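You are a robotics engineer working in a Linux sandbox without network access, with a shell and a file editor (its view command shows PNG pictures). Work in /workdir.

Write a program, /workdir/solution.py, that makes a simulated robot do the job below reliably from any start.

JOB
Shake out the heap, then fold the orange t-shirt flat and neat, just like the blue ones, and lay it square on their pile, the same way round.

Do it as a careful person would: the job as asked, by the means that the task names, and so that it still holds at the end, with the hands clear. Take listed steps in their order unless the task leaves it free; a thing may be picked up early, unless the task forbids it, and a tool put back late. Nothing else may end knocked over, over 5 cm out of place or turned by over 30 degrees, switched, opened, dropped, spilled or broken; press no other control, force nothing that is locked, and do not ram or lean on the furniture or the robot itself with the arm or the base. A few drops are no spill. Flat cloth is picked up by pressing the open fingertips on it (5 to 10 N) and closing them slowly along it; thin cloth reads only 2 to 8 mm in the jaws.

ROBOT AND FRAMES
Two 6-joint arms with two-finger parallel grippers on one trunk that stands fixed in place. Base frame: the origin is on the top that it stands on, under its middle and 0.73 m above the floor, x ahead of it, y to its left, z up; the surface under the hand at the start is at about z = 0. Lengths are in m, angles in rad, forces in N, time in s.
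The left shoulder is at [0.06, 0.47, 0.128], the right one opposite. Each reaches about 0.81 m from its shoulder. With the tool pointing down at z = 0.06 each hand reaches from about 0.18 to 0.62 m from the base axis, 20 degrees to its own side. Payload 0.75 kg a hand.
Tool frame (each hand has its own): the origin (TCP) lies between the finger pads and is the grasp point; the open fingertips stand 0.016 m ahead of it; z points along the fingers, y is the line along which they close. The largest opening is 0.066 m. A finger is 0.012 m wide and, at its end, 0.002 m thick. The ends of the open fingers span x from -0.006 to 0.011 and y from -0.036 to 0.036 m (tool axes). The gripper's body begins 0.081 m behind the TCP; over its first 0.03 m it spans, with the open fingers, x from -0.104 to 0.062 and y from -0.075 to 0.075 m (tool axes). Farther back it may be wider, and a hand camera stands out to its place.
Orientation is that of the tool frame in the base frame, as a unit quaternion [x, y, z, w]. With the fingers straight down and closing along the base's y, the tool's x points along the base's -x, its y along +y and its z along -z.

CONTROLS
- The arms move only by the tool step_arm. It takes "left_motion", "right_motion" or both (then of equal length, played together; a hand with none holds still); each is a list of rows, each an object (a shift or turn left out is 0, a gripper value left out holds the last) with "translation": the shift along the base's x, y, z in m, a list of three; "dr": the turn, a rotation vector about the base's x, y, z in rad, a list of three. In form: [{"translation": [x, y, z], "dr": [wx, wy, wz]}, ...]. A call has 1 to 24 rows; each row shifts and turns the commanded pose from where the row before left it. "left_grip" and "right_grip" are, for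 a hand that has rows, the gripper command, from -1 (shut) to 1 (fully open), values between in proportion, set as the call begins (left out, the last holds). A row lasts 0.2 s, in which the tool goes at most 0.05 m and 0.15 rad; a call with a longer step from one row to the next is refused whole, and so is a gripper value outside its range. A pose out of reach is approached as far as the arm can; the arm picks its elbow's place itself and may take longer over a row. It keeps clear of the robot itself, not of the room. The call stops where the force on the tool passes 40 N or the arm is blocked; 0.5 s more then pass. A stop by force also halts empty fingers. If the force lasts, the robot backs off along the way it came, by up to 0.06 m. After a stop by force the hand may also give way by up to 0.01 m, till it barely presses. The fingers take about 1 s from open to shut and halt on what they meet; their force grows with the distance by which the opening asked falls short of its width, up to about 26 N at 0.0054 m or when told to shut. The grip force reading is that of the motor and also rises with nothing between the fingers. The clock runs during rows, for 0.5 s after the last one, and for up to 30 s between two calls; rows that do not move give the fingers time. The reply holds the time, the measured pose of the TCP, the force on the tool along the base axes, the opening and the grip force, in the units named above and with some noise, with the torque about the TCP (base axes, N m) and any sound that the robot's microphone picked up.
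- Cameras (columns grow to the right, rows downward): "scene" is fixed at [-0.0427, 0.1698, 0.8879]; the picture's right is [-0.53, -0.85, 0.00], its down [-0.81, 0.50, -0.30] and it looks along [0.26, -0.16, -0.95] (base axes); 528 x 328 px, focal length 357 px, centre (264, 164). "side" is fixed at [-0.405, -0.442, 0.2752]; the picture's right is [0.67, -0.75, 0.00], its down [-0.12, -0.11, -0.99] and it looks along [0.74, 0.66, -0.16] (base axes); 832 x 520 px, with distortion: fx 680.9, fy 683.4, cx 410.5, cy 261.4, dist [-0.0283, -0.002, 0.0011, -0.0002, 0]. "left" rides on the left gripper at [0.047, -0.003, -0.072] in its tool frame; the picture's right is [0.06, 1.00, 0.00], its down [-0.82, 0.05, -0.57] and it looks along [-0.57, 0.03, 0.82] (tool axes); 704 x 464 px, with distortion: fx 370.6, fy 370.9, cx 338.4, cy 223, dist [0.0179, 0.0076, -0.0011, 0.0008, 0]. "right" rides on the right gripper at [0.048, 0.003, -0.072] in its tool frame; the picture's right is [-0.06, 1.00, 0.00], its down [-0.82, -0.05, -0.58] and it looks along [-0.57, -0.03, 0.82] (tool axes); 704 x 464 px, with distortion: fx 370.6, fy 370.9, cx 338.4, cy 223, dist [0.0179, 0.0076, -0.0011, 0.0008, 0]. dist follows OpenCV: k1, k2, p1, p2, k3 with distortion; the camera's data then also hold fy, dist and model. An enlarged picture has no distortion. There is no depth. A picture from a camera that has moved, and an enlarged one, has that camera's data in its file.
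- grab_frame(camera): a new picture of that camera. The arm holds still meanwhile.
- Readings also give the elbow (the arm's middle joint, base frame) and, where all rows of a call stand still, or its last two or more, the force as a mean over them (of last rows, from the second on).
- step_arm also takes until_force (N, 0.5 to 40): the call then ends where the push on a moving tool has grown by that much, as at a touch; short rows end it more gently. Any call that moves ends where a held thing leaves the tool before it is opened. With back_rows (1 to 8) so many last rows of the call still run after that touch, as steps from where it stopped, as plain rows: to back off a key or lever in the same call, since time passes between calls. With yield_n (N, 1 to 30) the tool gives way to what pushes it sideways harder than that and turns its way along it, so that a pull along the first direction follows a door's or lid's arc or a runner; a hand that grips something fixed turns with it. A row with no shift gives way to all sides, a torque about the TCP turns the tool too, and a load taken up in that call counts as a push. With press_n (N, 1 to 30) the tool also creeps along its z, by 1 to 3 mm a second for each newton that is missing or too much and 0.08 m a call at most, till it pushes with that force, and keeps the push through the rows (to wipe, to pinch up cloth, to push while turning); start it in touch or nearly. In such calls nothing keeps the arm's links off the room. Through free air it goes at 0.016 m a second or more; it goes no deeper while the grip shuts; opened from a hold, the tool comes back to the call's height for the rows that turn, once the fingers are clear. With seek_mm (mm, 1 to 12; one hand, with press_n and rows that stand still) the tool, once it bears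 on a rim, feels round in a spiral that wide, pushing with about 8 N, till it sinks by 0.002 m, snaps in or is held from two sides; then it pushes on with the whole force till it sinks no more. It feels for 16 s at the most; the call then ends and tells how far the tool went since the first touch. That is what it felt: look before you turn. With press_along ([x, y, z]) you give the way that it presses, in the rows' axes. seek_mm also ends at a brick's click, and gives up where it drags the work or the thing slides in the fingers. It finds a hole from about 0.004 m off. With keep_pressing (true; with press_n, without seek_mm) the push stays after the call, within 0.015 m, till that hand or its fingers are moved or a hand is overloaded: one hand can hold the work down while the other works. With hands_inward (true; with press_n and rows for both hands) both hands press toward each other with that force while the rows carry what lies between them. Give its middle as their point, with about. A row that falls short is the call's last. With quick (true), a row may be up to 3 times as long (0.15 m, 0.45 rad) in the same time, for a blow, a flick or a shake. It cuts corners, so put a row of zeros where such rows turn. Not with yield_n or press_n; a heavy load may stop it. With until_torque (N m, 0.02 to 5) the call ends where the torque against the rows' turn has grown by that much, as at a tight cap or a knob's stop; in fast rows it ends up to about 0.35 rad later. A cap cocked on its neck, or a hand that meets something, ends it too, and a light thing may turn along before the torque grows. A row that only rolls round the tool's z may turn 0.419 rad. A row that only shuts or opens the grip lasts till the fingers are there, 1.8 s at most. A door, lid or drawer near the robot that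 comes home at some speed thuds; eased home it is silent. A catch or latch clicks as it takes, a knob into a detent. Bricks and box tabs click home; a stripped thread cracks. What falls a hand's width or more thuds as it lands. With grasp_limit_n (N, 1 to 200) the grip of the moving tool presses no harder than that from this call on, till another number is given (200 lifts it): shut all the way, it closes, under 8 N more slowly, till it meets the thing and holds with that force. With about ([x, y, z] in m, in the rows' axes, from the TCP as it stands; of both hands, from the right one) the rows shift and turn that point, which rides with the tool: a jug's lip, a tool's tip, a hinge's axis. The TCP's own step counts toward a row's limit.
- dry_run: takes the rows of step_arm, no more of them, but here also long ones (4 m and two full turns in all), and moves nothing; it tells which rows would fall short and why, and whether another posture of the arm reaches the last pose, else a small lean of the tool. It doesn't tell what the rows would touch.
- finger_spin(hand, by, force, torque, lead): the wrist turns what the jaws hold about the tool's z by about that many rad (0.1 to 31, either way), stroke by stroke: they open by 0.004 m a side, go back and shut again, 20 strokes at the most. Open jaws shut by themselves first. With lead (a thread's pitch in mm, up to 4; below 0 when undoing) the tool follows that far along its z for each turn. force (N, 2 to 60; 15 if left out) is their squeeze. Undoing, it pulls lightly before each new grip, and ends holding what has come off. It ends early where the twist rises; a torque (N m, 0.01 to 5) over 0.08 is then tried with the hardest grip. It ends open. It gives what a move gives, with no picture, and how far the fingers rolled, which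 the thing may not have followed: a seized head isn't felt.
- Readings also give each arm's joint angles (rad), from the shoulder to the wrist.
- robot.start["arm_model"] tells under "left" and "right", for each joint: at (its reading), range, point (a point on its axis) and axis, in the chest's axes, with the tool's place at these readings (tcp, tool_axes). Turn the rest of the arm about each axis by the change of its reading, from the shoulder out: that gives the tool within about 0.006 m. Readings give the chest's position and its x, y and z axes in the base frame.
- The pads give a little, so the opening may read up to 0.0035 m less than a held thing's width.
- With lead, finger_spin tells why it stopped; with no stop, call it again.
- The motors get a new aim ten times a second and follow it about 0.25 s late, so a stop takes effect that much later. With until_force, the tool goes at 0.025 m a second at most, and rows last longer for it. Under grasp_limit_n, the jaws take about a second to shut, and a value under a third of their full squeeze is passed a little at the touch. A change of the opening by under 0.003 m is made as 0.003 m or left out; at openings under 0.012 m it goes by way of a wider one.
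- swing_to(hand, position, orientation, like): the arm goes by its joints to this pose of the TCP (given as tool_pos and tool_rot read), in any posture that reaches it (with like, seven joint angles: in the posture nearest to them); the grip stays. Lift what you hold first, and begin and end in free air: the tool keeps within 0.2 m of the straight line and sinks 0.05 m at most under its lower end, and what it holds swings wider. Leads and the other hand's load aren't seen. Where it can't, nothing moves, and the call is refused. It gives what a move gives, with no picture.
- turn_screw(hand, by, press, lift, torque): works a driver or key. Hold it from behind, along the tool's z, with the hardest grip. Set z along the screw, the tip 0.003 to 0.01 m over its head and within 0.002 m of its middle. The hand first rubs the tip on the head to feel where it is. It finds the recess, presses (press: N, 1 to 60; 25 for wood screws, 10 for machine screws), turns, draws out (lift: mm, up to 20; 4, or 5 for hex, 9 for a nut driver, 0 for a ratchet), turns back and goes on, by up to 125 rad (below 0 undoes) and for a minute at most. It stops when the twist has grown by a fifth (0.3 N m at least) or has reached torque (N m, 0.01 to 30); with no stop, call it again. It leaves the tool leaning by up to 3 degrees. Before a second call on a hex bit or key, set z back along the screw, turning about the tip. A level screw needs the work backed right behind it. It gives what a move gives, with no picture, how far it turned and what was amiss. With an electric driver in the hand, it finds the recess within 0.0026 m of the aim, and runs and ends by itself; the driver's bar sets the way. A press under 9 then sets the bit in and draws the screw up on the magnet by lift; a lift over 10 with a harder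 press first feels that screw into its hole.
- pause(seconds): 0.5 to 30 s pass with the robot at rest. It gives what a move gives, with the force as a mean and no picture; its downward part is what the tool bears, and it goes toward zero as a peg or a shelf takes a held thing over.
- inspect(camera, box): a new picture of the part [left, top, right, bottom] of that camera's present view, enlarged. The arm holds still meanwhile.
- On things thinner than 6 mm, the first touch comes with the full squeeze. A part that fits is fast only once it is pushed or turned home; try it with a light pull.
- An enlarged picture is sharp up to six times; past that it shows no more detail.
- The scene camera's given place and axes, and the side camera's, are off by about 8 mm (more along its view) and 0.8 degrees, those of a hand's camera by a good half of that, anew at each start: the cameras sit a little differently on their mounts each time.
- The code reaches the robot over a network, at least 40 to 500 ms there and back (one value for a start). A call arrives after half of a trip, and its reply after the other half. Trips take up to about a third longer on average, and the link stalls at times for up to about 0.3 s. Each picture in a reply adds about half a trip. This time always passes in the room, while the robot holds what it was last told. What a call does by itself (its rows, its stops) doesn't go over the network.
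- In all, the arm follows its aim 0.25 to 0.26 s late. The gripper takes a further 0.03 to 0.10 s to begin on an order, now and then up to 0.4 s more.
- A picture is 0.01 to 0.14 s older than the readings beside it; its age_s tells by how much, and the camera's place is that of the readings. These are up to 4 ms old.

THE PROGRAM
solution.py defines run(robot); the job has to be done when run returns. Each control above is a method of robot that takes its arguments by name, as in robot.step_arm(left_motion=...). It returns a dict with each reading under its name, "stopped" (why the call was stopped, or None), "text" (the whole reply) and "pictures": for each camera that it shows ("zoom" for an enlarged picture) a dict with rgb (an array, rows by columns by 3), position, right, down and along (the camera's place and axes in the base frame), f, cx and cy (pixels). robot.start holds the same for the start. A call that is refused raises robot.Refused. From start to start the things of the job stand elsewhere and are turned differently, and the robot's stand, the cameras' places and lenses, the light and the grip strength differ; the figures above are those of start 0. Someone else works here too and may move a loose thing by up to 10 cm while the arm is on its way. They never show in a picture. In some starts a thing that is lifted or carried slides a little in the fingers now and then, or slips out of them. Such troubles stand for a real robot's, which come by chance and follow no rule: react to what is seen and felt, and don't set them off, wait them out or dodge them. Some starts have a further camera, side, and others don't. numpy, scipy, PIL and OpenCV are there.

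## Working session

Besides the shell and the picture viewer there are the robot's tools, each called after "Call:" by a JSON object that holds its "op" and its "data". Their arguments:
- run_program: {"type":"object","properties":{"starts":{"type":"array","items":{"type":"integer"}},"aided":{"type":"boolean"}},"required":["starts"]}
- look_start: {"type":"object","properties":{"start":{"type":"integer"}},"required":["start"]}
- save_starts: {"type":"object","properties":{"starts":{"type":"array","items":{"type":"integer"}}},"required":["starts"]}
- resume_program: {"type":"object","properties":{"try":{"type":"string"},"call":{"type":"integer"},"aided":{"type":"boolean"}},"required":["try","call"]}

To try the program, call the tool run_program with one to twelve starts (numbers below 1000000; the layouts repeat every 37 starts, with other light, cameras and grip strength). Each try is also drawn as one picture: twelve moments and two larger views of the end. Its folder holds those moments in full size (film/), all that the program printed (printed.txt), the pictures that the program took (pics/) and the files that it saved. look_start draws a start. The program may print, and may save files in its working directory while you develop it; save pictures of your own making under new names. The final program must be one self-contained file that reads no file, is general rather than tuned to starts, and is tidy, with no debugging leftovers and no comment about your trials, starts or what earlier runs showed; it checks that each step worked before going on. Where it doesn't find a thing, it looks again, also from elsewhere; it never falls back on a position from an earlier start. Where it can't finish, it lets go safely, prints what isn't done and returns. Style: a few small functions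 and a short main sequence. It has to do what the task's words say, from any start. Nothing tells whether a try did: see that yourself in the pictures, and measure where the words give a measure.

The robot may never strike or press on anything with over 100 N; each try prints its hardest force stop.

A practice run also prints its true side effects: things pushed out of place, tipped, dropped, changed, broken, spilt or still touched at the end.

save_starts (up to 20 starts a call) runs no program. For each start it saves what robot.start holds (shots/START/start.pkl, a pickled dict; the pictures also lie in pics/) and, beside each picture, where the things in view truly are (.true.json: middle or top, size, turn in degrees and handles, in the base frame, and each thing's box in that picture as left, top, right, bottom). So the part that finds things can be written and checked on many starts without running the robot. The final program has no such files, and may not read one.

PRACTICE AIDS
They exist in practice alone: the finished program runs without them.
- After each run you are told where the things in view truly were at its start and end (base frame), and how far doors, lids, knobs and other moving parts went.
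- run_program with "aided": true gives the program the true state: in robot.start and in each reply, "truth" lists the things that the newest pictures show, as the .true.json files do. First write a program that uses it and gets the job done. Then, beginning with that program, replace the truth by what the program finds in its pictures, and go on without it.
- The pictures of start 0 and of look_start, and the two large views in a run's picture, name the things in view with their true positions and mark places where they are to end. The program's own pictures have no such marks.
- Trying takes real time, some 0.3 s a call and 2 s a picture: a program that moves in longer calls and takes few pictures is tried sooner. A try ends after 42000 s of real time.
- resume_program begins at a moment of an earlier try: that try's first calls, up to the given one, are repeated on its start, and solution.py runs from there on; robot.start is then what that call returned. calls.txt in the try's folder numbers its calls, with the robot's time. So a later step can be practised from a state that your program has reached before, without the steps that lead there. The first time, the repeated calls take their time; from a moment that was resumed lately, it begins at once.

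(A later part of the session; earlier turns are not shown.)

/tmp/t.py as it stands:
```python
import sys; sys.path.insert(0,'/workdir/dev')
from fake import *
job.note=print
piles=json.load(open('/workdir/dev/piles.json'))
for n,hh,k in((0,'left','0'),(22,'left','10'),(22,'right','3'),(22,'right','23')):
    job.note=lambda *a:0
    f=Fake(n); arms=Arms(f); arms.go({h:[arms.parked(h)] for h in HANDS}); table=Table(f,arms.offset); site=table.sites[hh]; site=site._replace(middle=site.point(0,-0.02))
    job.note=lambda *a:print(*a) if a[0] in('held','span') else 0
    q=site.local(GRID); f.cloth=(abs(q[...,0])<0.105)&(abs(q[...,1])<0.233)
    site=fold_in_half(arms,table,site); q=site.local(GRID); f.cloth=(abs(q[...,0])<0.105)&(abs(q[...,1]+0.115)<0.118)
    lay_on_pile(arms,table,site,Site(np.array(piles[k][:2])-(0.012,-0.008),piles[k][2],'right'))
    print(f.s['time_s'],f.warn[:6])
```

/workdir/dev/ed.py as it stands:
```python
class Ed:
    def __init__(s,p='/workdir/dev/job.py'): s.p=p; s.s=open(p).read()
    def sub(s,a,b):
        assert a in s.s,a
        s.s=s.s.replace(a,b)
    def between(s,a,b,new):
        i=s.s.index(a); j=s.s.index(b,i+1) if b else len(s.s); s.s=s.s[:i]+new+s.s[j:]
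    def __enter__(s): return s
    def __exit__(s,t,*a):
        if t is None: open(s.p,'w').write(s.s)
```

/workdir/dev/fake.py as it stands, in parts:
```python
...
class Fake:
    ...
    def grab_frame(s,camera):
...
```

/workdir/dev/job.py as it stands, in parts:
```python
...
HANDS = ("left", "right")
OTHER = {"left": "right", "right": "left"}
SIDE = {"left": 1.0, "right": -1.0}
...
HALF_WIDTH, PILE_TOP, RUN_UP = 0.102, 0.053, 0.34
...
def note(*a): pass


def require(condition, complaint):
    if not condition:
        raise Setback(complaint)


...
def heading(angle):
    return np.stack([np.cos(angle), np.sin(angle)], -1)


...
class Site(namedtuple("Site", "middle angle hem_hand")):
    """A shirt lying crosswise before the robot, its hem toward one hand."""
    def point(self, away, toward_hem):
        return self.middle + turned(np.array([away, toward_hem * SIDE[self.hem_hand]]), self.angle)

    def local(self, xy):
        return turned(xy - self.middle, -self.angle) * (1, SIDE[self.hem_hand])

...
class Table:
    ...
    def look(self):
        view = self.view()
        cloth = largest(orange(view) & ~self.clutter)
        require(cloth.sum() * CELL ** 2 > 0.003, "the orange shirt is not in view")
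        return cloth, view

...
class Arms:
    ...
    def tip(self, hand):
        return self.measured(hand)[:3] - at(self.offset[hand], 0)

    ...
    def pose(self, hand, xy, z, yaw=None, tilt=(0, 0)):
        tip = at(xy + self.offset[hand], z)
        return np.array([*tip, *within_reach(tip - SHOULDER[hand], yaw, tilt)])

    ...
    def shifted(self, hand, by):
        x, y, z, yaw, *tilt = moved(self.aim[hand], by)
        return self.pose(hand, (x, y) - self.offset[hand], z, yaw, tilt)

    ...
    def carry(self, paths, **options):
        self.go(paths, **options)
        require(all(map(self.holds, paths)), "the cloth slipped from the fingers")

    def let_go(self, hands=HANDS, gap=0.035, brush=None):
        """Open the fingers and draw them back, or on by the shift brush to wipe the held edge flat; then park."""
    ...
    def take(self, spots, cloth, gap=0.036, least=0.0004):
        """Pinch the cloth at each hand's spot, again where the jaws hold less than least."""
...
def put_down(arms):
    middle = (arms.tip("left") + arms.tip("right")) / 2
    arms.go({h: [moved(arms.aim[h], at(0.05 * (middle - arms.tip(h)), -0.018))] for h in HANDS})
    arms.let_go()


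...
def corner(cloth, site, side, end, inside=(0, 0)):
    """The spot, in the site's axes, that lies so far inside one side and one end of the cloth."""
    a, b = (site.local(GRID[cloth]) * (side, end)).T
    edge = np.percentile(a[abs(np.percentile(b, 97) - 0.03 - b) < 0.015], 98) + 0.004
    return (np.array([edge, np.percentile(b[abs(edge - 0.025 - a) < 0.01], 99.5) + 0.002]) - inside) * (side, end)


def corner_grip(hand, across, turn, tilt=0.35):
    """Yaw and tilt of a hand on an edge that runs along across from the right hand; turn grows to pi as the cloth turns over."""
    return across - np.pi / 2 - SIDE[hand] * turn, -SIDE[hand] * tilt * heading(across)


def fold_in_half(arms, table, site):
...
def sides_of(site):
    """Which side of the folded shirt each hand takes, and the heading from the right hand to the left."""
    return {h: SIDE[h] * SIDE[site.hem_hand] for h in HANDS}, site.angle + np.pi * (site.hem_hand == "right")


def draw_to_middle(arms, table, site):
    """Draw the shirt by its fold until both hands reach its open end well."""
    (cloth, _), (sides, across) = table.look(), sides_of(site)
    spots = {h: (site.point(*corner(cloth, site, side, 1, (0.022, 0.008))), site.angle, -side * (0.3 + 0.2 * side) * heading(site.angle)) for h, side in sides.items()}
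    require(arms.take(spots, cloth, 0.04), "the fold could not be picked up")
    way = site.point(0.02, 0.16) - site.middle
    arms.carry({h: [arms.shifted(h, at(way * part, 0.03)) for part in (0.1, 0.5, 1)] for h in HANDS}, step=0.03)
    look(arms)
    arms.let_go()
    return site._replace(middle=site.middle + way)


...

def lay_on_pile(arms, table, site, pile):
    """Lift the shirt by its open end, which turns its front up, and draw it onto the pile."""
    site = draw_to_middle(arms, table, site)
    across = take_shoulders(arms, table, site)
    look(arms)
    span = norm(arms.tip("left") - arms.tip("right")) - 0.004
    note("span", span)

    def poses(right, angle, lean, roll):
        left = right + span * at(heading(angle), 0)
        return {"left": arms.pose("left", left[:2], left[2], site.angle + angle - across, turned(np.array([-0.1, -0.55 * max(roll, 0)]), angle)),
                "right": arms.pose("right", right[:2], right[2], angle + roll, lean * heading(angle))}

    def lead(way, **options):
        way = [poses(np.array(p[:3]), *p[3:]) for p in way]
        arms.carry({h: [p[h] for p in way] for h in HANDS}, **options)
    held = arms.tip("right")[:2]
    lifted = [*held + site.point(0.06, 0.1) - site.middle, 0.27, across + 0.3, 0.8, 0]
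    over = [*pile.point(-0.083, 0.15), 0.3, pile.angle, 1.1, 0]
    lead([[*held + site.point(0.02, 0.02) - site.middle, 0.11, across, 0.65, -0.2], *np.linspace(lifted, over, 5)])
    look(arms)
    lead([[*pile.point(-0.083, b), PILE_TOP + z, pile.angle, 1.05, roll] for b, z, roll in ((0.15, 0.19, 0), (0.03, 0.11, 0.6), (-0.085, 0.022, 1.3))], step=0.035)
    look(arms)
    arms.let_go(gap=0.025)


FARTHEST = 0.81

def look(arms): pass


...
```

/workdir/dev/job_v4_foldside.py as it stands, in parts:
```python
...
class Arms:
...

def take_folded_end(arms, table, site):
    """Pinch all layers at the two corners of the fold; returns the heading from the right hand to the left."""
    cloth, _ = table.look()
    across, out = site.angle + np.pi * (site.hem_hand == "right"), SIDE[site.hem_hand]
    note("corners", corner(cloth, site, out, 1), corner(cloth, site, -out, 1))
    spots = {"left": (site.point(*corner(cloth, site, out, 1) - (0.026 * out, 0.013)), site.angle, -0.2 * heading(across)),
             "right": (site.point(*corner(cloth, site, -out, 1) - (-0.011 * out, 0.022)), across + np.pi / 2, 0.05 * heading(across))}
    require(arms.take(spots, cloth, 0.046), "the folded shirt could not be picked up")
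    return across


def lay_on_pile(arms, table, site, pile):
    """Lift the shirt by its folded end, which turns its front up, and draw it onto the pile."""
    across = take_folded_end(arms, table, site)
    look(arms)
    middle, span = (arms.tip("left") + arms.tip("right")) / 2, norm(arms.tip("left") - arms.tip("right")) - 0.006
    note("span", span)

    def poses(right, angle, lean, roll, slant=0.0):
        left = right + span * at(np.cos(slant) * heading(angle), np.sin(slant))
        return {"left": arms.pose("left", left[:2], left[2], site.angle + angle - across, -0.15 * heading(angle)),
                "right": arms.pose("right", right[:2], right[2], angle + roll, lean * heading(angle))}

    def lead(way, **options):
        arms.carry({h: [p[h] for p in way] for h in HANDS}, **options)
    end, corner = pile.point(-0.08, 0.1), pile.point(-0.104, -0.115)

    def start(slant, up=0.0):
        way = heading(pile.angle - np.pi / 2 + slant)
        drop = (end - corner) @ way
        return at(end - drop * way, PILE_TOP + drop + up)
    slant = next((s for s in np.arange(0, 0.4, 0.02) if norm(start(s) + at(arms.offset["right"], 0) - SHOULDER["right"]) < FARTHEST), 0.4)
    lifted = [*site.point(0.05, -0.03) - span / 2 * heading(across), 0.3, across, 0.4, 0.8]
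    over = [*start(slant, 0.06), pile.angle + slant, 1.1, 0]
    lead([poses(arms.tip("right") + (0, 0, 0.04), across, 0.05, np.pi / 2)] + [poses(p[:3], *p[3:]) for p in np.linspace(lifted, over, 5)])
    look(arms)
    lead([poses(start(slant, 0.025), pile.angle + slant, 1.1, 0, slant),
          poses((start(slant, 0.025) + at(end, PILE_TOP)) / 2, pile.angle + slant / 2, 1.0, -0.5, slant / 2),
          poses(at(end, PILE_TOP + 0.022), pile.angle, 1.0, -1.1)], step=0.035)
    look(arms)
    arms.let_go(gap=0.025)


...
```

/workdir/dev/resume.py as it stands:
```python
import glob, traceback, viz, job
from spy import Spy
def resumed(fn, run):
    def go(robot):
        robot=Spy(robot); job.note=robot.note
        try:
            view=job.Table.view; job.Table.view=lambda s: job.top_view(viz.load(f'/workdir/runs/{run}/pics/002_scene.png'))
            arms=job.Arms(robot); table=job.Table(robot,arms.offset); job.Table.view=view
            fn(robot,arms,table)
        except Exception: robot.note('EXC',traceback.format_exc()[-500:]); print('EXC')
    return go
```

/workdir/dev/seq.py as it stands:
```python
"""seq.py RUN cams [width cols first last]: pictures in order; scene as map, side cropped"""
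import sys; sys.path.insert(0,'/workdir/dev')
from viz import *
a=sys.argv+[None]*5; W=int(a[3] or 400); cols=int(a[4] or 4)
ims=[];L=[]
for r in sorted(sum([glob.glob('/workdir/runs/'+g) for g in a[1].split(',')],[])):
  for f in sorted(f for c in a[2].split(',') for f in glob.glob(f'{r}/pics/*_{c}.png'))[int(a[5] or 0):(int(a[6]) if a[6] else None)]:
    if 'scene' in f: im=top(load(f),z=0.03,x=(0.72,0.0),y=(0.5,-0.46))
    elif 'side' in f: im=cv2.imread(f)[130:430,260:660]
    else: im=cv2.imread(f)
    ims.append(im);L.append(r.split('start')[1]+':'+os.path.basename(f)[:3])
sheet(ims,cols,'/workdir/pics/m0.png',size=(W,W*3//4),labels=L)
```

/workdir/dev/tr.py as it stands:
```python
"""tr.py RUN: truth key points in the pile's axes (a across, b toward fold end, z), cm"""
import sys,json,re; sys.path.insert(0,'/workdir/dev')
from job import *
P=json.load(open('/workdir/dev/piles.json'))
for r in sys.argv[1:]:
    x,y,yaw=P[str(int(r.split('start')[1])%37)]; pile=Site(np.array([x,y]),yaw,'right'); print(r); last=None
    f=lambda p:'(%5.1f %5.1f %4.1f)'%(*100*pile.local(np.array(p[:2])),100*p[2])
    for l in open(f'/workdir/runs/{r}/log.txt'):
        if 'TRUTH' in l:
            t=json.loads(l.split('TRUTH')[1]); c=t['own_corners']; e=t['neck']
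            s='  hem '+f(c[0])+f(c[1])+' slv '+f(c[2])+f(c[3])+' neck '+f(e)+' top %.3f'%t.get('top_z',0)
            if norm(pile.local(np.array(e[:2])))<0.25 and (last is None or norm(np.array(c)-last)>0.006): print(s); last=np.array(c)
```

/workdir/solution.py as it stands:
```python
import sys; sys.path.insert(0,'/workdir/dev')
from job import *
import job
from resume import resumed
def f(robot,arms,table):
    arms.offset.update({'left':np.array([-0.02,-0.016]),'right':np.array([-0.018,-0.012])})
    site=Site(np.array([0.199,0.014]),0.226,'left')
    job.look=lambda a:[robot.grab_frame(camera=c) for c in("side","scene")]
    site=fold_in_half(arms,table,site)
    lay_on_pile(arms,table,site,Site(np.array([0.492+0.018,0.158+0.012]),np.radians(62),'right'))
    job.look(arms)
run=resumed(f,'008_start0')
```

View /workdir/pics/m0.png

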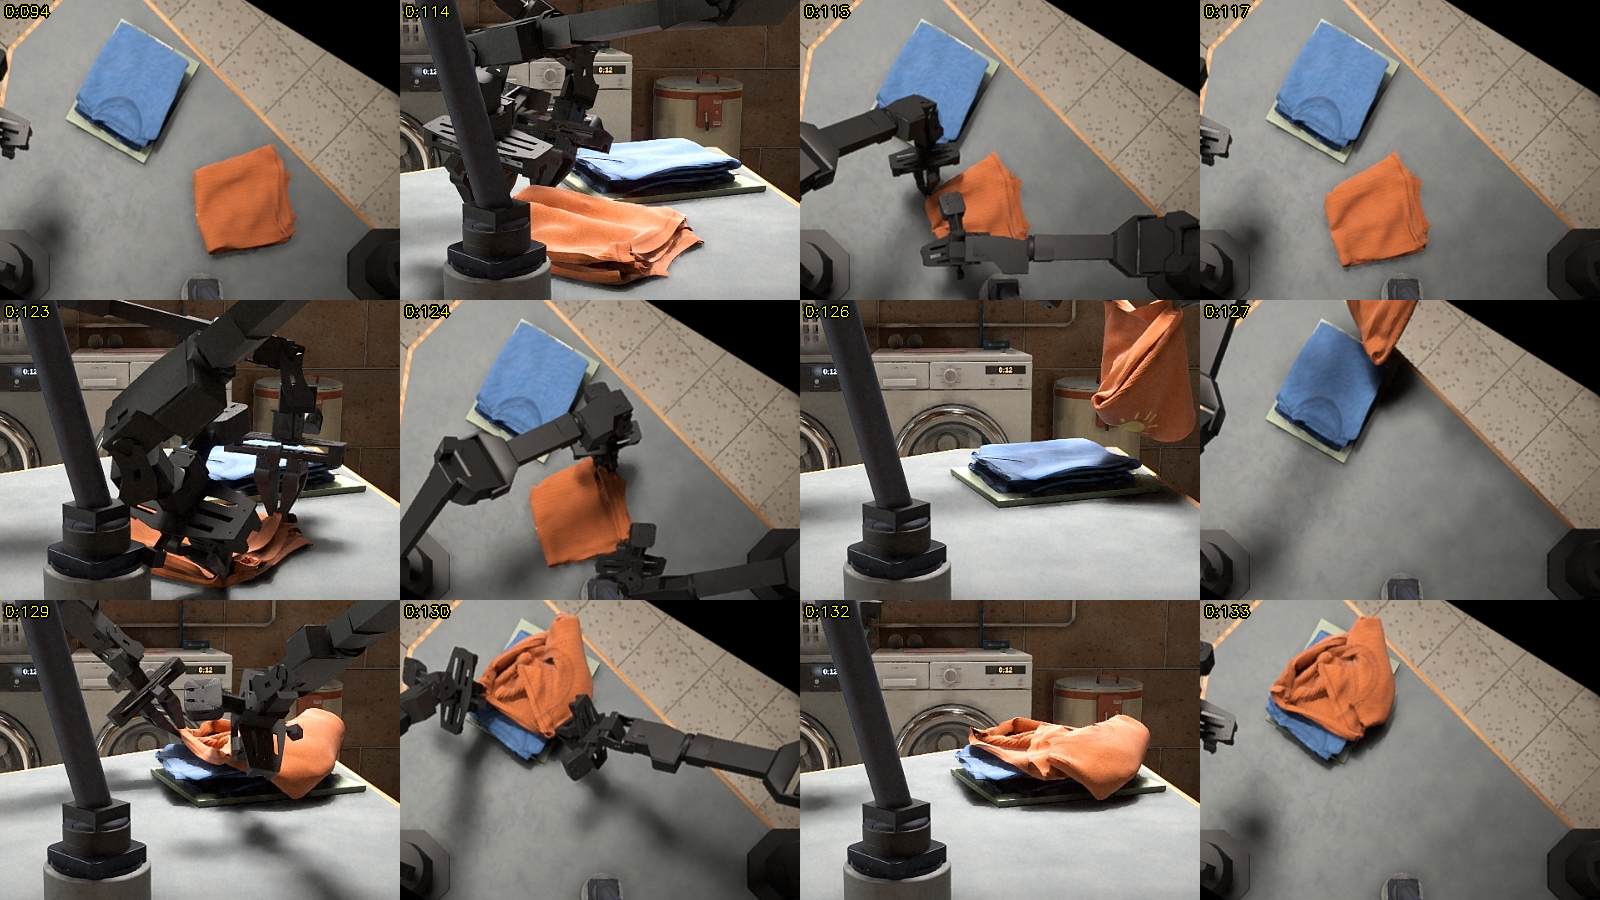

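```bash
cd /workdir && cp dev/job.py dev/job_v5_open2.py && PYTHONPATH=dev python3 - <<'E'
from ed import Ed
v4=open('dev/job_v4_foldside.py').read()
lay=v4[v4.index('def lay_on_pile'):v4.index('FARTHEST = ')]
with Ed() as e:
    e.between('def draw_to_middle','FARTHEST = ','''def take_folded_end(arms, table, site):
    """Pinch all layers of the fold, where the side flaps end; returns the heading from the right hand to the left."""
    (cloth, _), (sides, across) = table.look(), sides_of(site)
    grips = {"left": (site.angle, -0.12 * heading(across)), "right": (across + 0.3, 0.7 * heading(across + 0.3))}
    spots = {h: (site.point(*corner(cloth, site, side, 1, (0.053, 0.016))), *grips[h]) for h, side in sides.items()}
    require(arms.take(spots, cloth, 0.05, 0.003), "the folded shirt could not be picked up")
    return across


'''+lay)
    e.sub("-0.15 * heading(angle))","-0.05 * heading(angle))")
    e.sub("across, 0.4, 0.8]","across + 0.2, 0.8, 0.1]")
    e.sub("across, 0.05, np.pi / 2)]","across, 0.7, 0.3)]")
    e.sub('arms.tip("right")) - 0.006','arms.tip("right"))')
    e.sub("pile.point(-0.08, 0.1), pile.point(-0.104, -0.115)","pile.point(-span / 2, 0.088), pile.point(-0.104, -0.105)")
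    e.sub("start(slant, 0.025)","start(slant, 0.05)"); e.sub("start(slant, 0.06)","start(slant, 0.09)")
E
sed -i '/site=fold_in_half/d' solution.py; sed -i "s/np.array(\[-0.02,-0.016\])/np.array([-0.01,-0.014])/; s/np.array(\[-0.018,-0.012\])/np.array([-0.022,-0.012])/" solution.py; grep -n . runs/025_start0/calls.txt | sed -n 57,70p | cut -c1-100
```

```text
57:57 139.0 s step_arm
58:58 143.6 s step_arm
59:59 144.2 s grab_frame
60:60 147.6 s step_arm
61:61 147.9 s grab_frame
62:62 148.7 s grab_frame
63:63 151.5 s step_arm
64:64 154.9 s step_arm
65:65 160.7 s step_arm
66:66 165.2 s step_arm
67:67 165.6 s grab_frame
68:68 168.3 s step_arm
69:69 168.7 s grab_frame
70:70 169.4 s grab_frame
```

Call:
{"op": "resume_program", "data": {"try": "025_start0", "call": 66, "aided": true}}

```text
start 0: the program ran to its end; ended at 178 s after 9 calls; force stops 0; side effects: gl tee is still touched; picture: runs/026_start0/film.png
truly, at the start (base frame, m): orange t-shirt middle [0.138, -0.108, 0.036], its own corners (two of the hem, then the upper outer ends) [[0.186, -0.167, 0.002], [0.117, -0.121, 0.002], [0.201, -0.022, 0.001], [0.121, -0.205, 0.001]], the middle of its top edge [0.114, -0.001, 0.001], 17% lying open; folded blue t-shirt middle [0.492, 0.158, 0.043], turned 62.0 degrees; folded blue t-shirt middle [0.481, 0.166, 0.022], turned 59.0 degrees; guest laundry board middle [0.498, 0.161, 0.007], turned 60.0 degrees
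truly, at the end (base frame, m): orange t-shirt middle [0.215, -0.087, 0.012], its own corners (two of the hem, then the upper outer ends) [[0.169, -0.216, 0.009], [0.354, -0.151, 0.002], [0.185, -0.109, 0.029], [0.242, -0.097, 0.01]], the middle of its top edge [0.244, -0.207, 0.002], 28% lying open; folded blue t-shirt middle [0.492, 0.158, 0.043], turned 62.0 degrees; folded blue t-shirt middle [0.481, 0.166, 0.022], turned 59.0 degrees; guest laundry board middle [0.498, 0.161, 0.007], turned 60.0 degrees
truly, parts that move: airer winch crank turns from 0 (shut) to 1440 (open) degrees: 0 at the start, 0 to 0 on the way, 0 at the end
EXC
```

```bash
cd /workdir && dev/lg 026_start0; python3 dev/tr.py 026_start0; rm -f pics/m0.png; sed -i 's/\[130:430,260:660\]/[80:380,260:660]/' dev/seq.py; python3 dev/seq.py '026*' scene,side 400 4 -8
```

```text
2   t=168.7 L[0.2714,0.0059,0.0952] F[1.4,-1.3,3.9] q=1.3 n=0 g=0.0502 R[0.1065,-0.044,0.0796] F[0.2,0.9,4.5] q=1.8 n=0 g=0.0499
sight left [0.274 0.012] [-0.012 -0.01 ] 0.008
sight right [ 0.165 -0.006] [-0.026 -0.022] 0.053
5  press_n=5 t=172.8 L[0.2646,0.0067,0.025] F[-1.4,2.7,6.6] q=1.3 n=0 g=0.0505 R[0.134,-0.0364,0.0215] F[4.8,-3.0,11.0] q=2.0 n=0 g=0.0496
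6  press_n=5 t=175.6 L[0.2639,0.0072,0.0253] F[1.5,-0.8,7.3] q=1.3 n=26 g=0.0071 R[0.1343,-0.037,0.0215] F[4.0,0.7,7.7] q=2.0 n=17 g=0.0074
span 0.108
9  t=177.8 L[0.2604,0.0131,0.028] F[-0.5,1.7,-4.3] q=1.3 n=26 g=0.0068 R[0.1343,-0.037,0.0215] F[3.5,0.3,8.9] q=2.0 n=17 g=0.0074 !! right hand out of reach,approached as far as the arm can: row 1 (row 1: the arm would meet the robot's body; short by 0.022 m a
EXC options)
    ~~~~~~~~~^^^^^^^^^^^^^^^^^^^^^^^^^^^^^^^^^^^^^^^^^^^^^^^^^^^^^^^^^^^^^^^^^^^^^^^^^^^^^^^^^^^^^^^^^^^^^^^^^^
  File "/workdir/dev/job.py",line 382,in call
    require(all(norm((ends[h] - self.aim[h])[:2]) < 0.03 for h in ends),"an arm fell short of its aim")
    ~~~~~~~^^^^^^^^^^^^^^^^^^^^^^^^^^^^^^^^^^^^^^^^^^^^^^^^^^^^^^^^^^^^^^^^^^^^^^^^^^^^^^^^^^^^^^^^^^^^^
  File "/workdir/dev/job.py",line 38,in require
    raise Setback(complaint)
job.Setback: an arm fell short of its aim

026_start0
```

View /workdir/pics/m0.png

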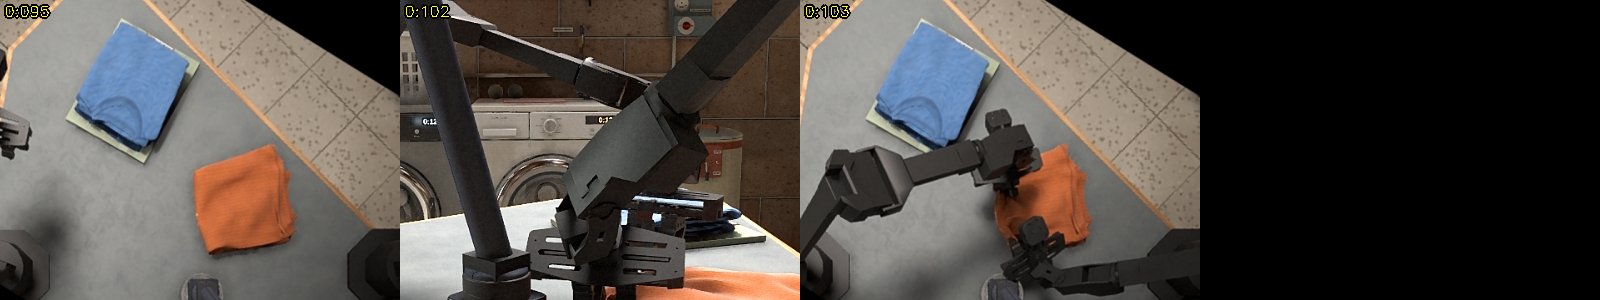

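```bash
cd /workdir && grep -o '!!.*' runs/026_start0/log.txt; PYTHONPATH=dev python3 - <<'E'
from ed import Ed
with Ed() as e:
    e.sub('poses(arms.tip("right") + (0, 0, 0.04), across, 0.7, 0.3)','{h: arms.shifted(h, (0.01, 0, 0.06)) for h in HANDS}')
    e.sub("site.point(0.05, -0.03)","site.point(0.08, -0.03)")
E
```

```text
!! right hand out of reach, approached as far as the arm can: row 1 (row 1: the arm would meet the robot's body; short by 0.022 m and 0.105 rad)
```

Call:
{"op": "resume_program", "data": {"try": "025_start0", "call": 66, "aided": true}}

```text
start 0: the program ran to its end; ended at 192 s after 17 calls; force stops 0; side effects: none; picture: runs/027_start0/film.png
truly, at the start (base frame, m): orange t-shirt middle [0.138, -0.108, 0.036], its own corners (two of the hem, then the upper outer ends) [[0.186, -0.167, 0.002], [0.117, -0.121, 0.002], [0.201, -0.022, 0.001], [0.121, -0.205, 0.001]], the middle of its top edge [0.114, -0.001, 0.001], 17% lying open; folded blue t-shirt middle [0.492, 0.158, 0.043], turned 62.0 degrees; folded blue t-shirt middle [0.481, 0.166, 0.022], turned 59.0 degrees; guest laundry board middle [0.498, 0.161, 0.007], turned 60.0 degrees
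truly, at the end (base frame, m): orange t-shirt middle [0.501, 0.15, 0.069], its own corners (two of the hem, then the upper outer ends) [[0.372, 0.128, 0.064], [0.55, 0.276, 0.015], [0.457, 0.134, 0.058], [0.485, 0.196, 0.073]], the middle of its top edge [0.418, 0.232, 0.058], 28% lying open; folded blue t-shirt middle [0.493, 0.158, 0.043], turned 62.0 degrees; folded blue t-shirt middle [0.482, 0.166, 0.022], turned 59.0 degrees; guest laundry board middle [0.498, 0.161, 0.007], turned 60.0 degrees
```

```bash
cd /workdir && dev/lg 027_start0 | tail -n +6; python3 dev/tr.py 027_start0; rm -f pics/m0.png; python3 dev/seq.py '027*' scene,side 530 3 -6
```

```text
span 0.107
9  t=180.7 L[0.4329,0.2579,0.3412] F[9.8,-5.2,3.4] q=1.6 n=17 g=0.0068 R[0.352,0.1296,0.3313] F[-7.1,-15.1,-7.7] q=0.1 n=20 g=0.0065
12  t=185.4 L[0.5913,0.1752,0.0909] F[-7.0,3.4,2.0] q=1.6 n=17 g=0.0068 R[0.5196,0.0452,0.0825] F[-12.3,-8.5,6.1] q=0.1 n=19 g=0.0062
15   t=190.8 L[0.2808,0.4091,0.199] F[7.3,-2.7,1.5] q=0.0 n=0 g=0.0248 R[0.2585,-0.4427,0.1983] F[7.5,1.8,2.9] q=0.0 n=0 g=0.0254
027_start0
  hem ( -7.0  -8.7 12.1)( 11.4  -8.6 13.7) slv ( -3.4  -9.3 19.0)(  3.3  -9.9 20.0) neck (  1.6 -10.8  8.8) top 0.348
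  hem ( -7.4  -9.9 12.1)( 11.1  -8.5 13.6) slv ( -3.4  -9.5 19.0)(  3.4 -10.1 20.0) neck (  1.3 -11.0  8.9) top 0.348
  hem ( -8.2  -9.1  6.4)( 13.4  -0.6  1.8) slv ( -3.8  -2.0  5.8)(  3.1  -2.5  7.2) neck (  3.1 -10.0  5.7) top 0.102
```

View /workdir/pics/m0.png

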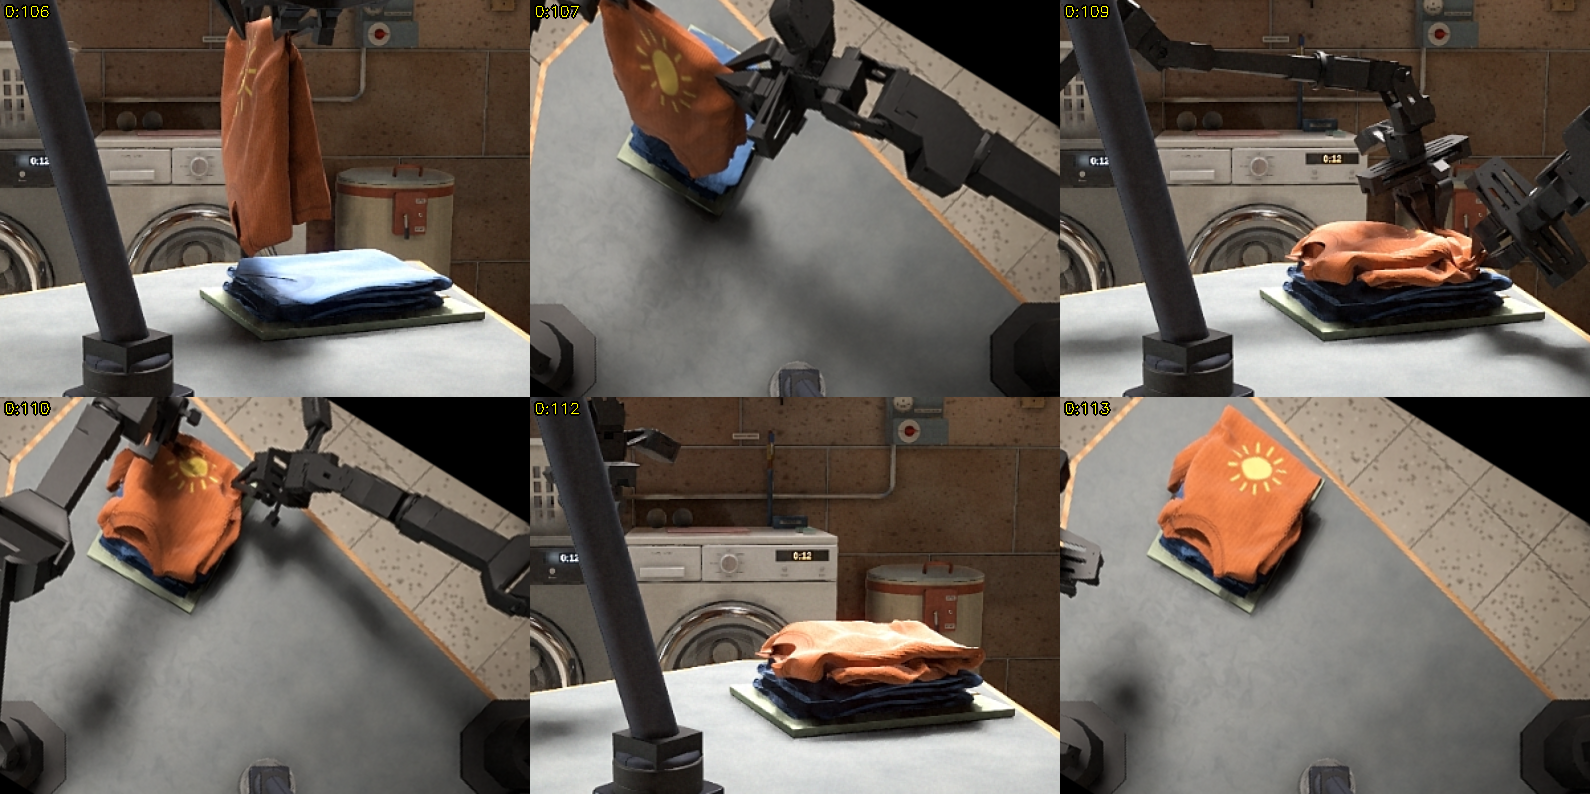

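```bash
cd /workdir && cp dev/job.py dev/job_v6_pins.py && PYTHONPATH=dev python3 - <<'E'
from ed import Ed
with Ed() as e:
    e.between('def fold_in_half','FARTHEST = ','''def fold_in_half(arms, table, site):
    """Lift the shoulders, which draws the hem toward the middle, and lay them on the hem."""
    near, far = site.hem_hand, OTHER[site.hem_hand]
    cloth, _ = table.look()
    across, sides = site.angle + np.pi * (near == "left"), {near: -1, far: 1}
    spots = {h: (site.point(*corner(cloth, site, side, -1, (0.014, 0.016))), *corner_grip(h, across, 2.0, 0.2)) for h, side in sides.items()}
    require(arms.take(spots, cloth, 0.04), "the shoulders could not be picked up")
    paths = {}
    for h, side in sides.items():
        start, end = site.local(arms.tip(h)[:2]), corner(cloth, site, side, 1, (0.016, 0.125 + 0.028))
        end[0] = start[0]
        note("shoulder", h, start, end)
        paths[h] = [arms.pose(h, site.point(*start + (end - start) * part), z, *corner_grip(h, across, turn, 0.25))
                    for part, z, turn in ((0.02, 0.06, 1.7), (0.02, 0.22, 1.6), (0.3, 0.18, 1.4), (0.72, 0.125, 1.1), (1, 0.025, 0.9))]
    arms.carry(paths, step=0.04)
    look(arms)
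    arms.let_go(brush=site.point(0, 0.035) - site.middle)
    return site._replace(middle=site.point(0, -0.125))


def take_sides(arms, table, site):
    """Pinch all layers at both sides, just below the shoulders; returns the heading from the right hand to the left."""
    cloth, _ = table.look()
    sides = {h: -SIDE[h] * -SIDE[site.hem_hand] for h in HANDS}
    across = site.angle + np.pi * (site.hem_hand == "right")
    spots = {h: (site.point(*corner(cloth, site, side, 1, (0.011, 0.045))), *side_grip(h, across, 0.1)) for h, side in sides.items()}
    require(arms.take(spots, cloth, 0.046, 0.004), "the folded shirt could not be picked up")
    return across


def side_grip(hand, across, lean):
    return across - SIDE[hand] * np.pi / 2, -SIDE[hand] * lean * heading(across)


def lay_on_pile(arms, table, site, pile):
    """Lift the shirt by its sides and draw it onto the pile, the fold first."""
    across = take_sides(arms, table, site)
    look(arms)
    span = norm(arms.tip("left") - arms.tip("right")) - 0.008
    note("span", span)

    def lead(way, **options):
        arms.carry({h: [arms.pose(h, (x, y) + SIDE[h] * span / 2 * heading(angle), z, *side_grip(h, angle, lean if h == "right" else 0.2))
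                        for x, y, z, angle, lean in way] for h in HANDS}, **options)
    held = (arms.tip("left") + arms.tip("right"))[:2] / 2
    lifted = [*held + site.point(0.03, -0.14) - site.middle, 0.25, across, 0.3]
    over = [*pile.point(0, 0.14), 0.29, pile.angle, 0.9]
    lead([[*held, 0.06, across, 0.1], *np.linspace(lifted, over, 5)])
    look(arms)
    lead([[*pile.point(0, b), PILE_TOP + z, pile.angle, 0.9] for b, z in ((0.14, 0.19), (0.04, 0.11), (-0.062, 0.022))], step=0.035)
    look(arms)
    arms.let_go(gap=0.025)


''')
E
cat > solution.py <<'E'
import sys; sys.path.insert(0,'/workdir/dev')
from job import *
import job
from resume import resumed
def f(robot,arms,table):
    arms.offset.update({'left':np.array([-0.02,-0.016]),'right':np.array([-0.018,-0.012])})
    site=Site(np.array([0.199,0.014]),0.226,'left')
    job.look=lambda a:[robot.grab_frame(camera=c) for c in("side","scene")]
    site=fold_in_half(arms,table,site)
    lay_on_pile(arms,table,site,Site(np.array([0.492+0.016,0.158+0.008]),np.radians(62),'right'))
    job.look(arms)
run=resumed(f,'008_start0')
E
sed -i 's/q\[...,1\]+0.115/q[...,1]-0.115/; s/site.point(0,-0.02)/site.point(0,0.02)/' /tmp/t.py; python3 /tmp/t.py | cut -c1-320
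```

```text
Traceback (most recent call last):
  File "/tmp/t.py", line 11, in <module>
    lay_on_pile(arms,table,site,Site(np.array(piles[k][:2])-(0.012,-0.008),piles[k][2],'right'))
    ~~~~~~~~~~~^^^^^^^^^^^^^^^^^^^^^^^^^^^^^^^^^^^^^^^^^^^^^^^^^^^^^^^^^^^^^^^^^^^^^^^^^^^^^^^^^
  File "/workdir/dev/job.py", line 685, in lay_on_pile
    across = take_sides(arms, table, site)
  File "/workdir/dev/job.py", line 675, in take_sides
    require(arms.take(spots, cloth, 0.046, 0.004), "the folded shirt could not be picked up")
    ~~~~~~~^^^^^^^^^^^^^^^^^^^^^^^^^^^^^^^^^^^^^^^^^^^^^^^^^^^^^^^^^^^^^^^^^^^^^^^^^^^^^^^^^^
  File "/workdir/dev/job.py", line 38, in require
    raise Setback(complaint)
job.Setback: the folded shirt could not be picked up
```

Call:
{"op": "resume_program", "data": {"try": "016_start0", "call": 58, "aided": true}}

```text
start 0: the program ran to its end; ended at 172 s after 13 calls; force stops 0; side effects: none; picture: runs/028_start0/film.png
truly, at the start (base frame, m): orange t-shirt middle [0.138, -0.108, 0.036], its own corners (two of the hem, then the upper outer ends) [[0.186, -0.167, 0.002], [0.117, -0.121, 0.002], [0.201, -0.022, 0.001], [0.121, -0.205, 0.001]], the middle of its top edge [0.114, -0.001, 0.001], 17% lying open; folded blue t-shirt middle [0.492, 0.158, 0.043], turned 62.0 degrees; folded blue t-shirt middle [0.481, 0.166, 0.022], turned 59.0 degrees; guest laundry board middle [0.498, 0.161, 0.007], turned 60.0 degrees
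truly, at the end (base frame, m): orange t-shirt middle [0.165, 0.005, 0.015], its own corners (two of the hem, then the upper outer ends) [[0.064, 0.097, 0.007], [0.16, 0.096, 0.013], [0.309, -0.025, 0.006], [0.137, 0.0, 0.005]], the middle of its top edge [0.172, 0.12, 0.023], 28% lying open; folded blue t-shirt middle [0.492, 0.158, 0.043], turned 62.0 degrees; folded blue t-shirt middle [0.481, 0.166, 0.022], turned 59.0 degrees; guest laundry board middle [0.498, 0.161, 0.007], turned 60.0 degrees; airer winch crank middle [-0.155, 0.127, 0.426], turned to 0.0 degrees (shut 0.0, open 1440.0)
truly, parts that move: airer winch crank turns from 0 (shut) to 1440 (open) degrees: 0 at the start, 0 to 0 on the way, 0 at the end
EXC
```

```bash
cd /workdir && dev/lg 028_start0; python3 dev/tr.py 028_start0; rm -f pics/m0.png; python3 dev/seq.py '028*' scene,side 400 4 -12
```

```text
2   t=149.0 L[0.132,-0.1739,0.071] F[0.3,14.6,0.9] q=0.1 n=0 g=0.0406 R[0.3323,-0.1906,0.0957] F[2.0,-0.1,4.3] q=-2.8 n=0 g=0.0397
sight left [ 0.163 -0.203] [-0.008  0.   ] 0.134
sight right [ 0.335 -0.181] [-0.026 -0.014] 0.101
5  press_n=5 t=152.8 L[0.1538,-0.1925,0.021] F[-1.4,4.0,7.1] q=0.0 n=0 g=0.04 R[0.3146,-0.194,0.0217] F[-0.6,-1.1,9.7] q=-2.8 n=0 g=0.0394
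6  press_n=5 t=156.0 L[0.1561,-0.1924,0.0172] F[0.2,-0.5,7.1] q=0.0 n=26 g=0.004 R[0.3131,-0.1928,0.0219] F[-1.3,-1.4,8.4] q=-2.8 n=26 g=0.0028
shoulder left [-0.078  -0.2022] [-0.078   0.0945]
shoulder right [ 0.0901 -0.2193] [0.0901 0.0911]
7  t=161.9 L[0.1212,-0.0227,0.1347] F[1.0,-15.8,-0.2] q=2.2 n=26 g=0.0031 R[0.2721,-0.0108,0.1541] F[-6.3,-12.2,-1.8] q=-1.9 n=26 g=0.0028
8  t=164.0 L[0.0947,0.0912,0.0307] F[0.4,-11.6,-2.7] q=2.6 n=26 g=0.0031 R[0.2438,0.1013,0.0378] F[-7.6,-18.5,0.0] q=-1.6 n=26 g=0.0028
11   t=169.0 L[0.2813,0.421,0.1968] F[-7.1,1.2,-5.2] q=-0.0 n=0 g=0.0353 R[0.2693,-0.4298,0.1978] F[8.2,1.5,2.6] q=0.0 n=0 g=0.0347
13   t=172.1 L[0.2664,0.1099,0.1347] F[-5.4,8.4,-3.4] q=-0.4 n=0 g=0.0462 R[0.0623,0.005,0.1413] F[-0.1,-13.2,-4.3] q=0.0 n=0 g=0.0459 !! right hand out of reach,approached as far as the arm can: row 8 (row 8: the arm would meet the robot's body; short by 0.06
EXC options)
    ~~~~~~~~~^^^^^^^^^^^^^^^^^^^^^^^^^^^^^^^^^^^^^^^^^^^^^^^^^^^^^^^^^^^^^^^^^^^^^^^^^^^^^^^^^^^^^^^^^^^^^^^^^^
  File "/workdir/dev/job.py",line 382,in call
    require(all(norm((ends[h] - self.aim[h])[:2]) < 0.03 for h in ends),"an arm fell short of its aim")
    ~~~~~~~^^^^^^^^^^^^^^^^^^^^^^^^^^^^^^^^^^^^^^^^^^^^^^^^^^^^^^^^^^^^^^^^^^^^^^^^^^^^^^^^^^^^^^^^^^^^^
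  File "/workdir/dev/job.py",line 38,in require
    raise Setback(complaint)
job.Setback: an arm fell short of its aim

028_start0
```

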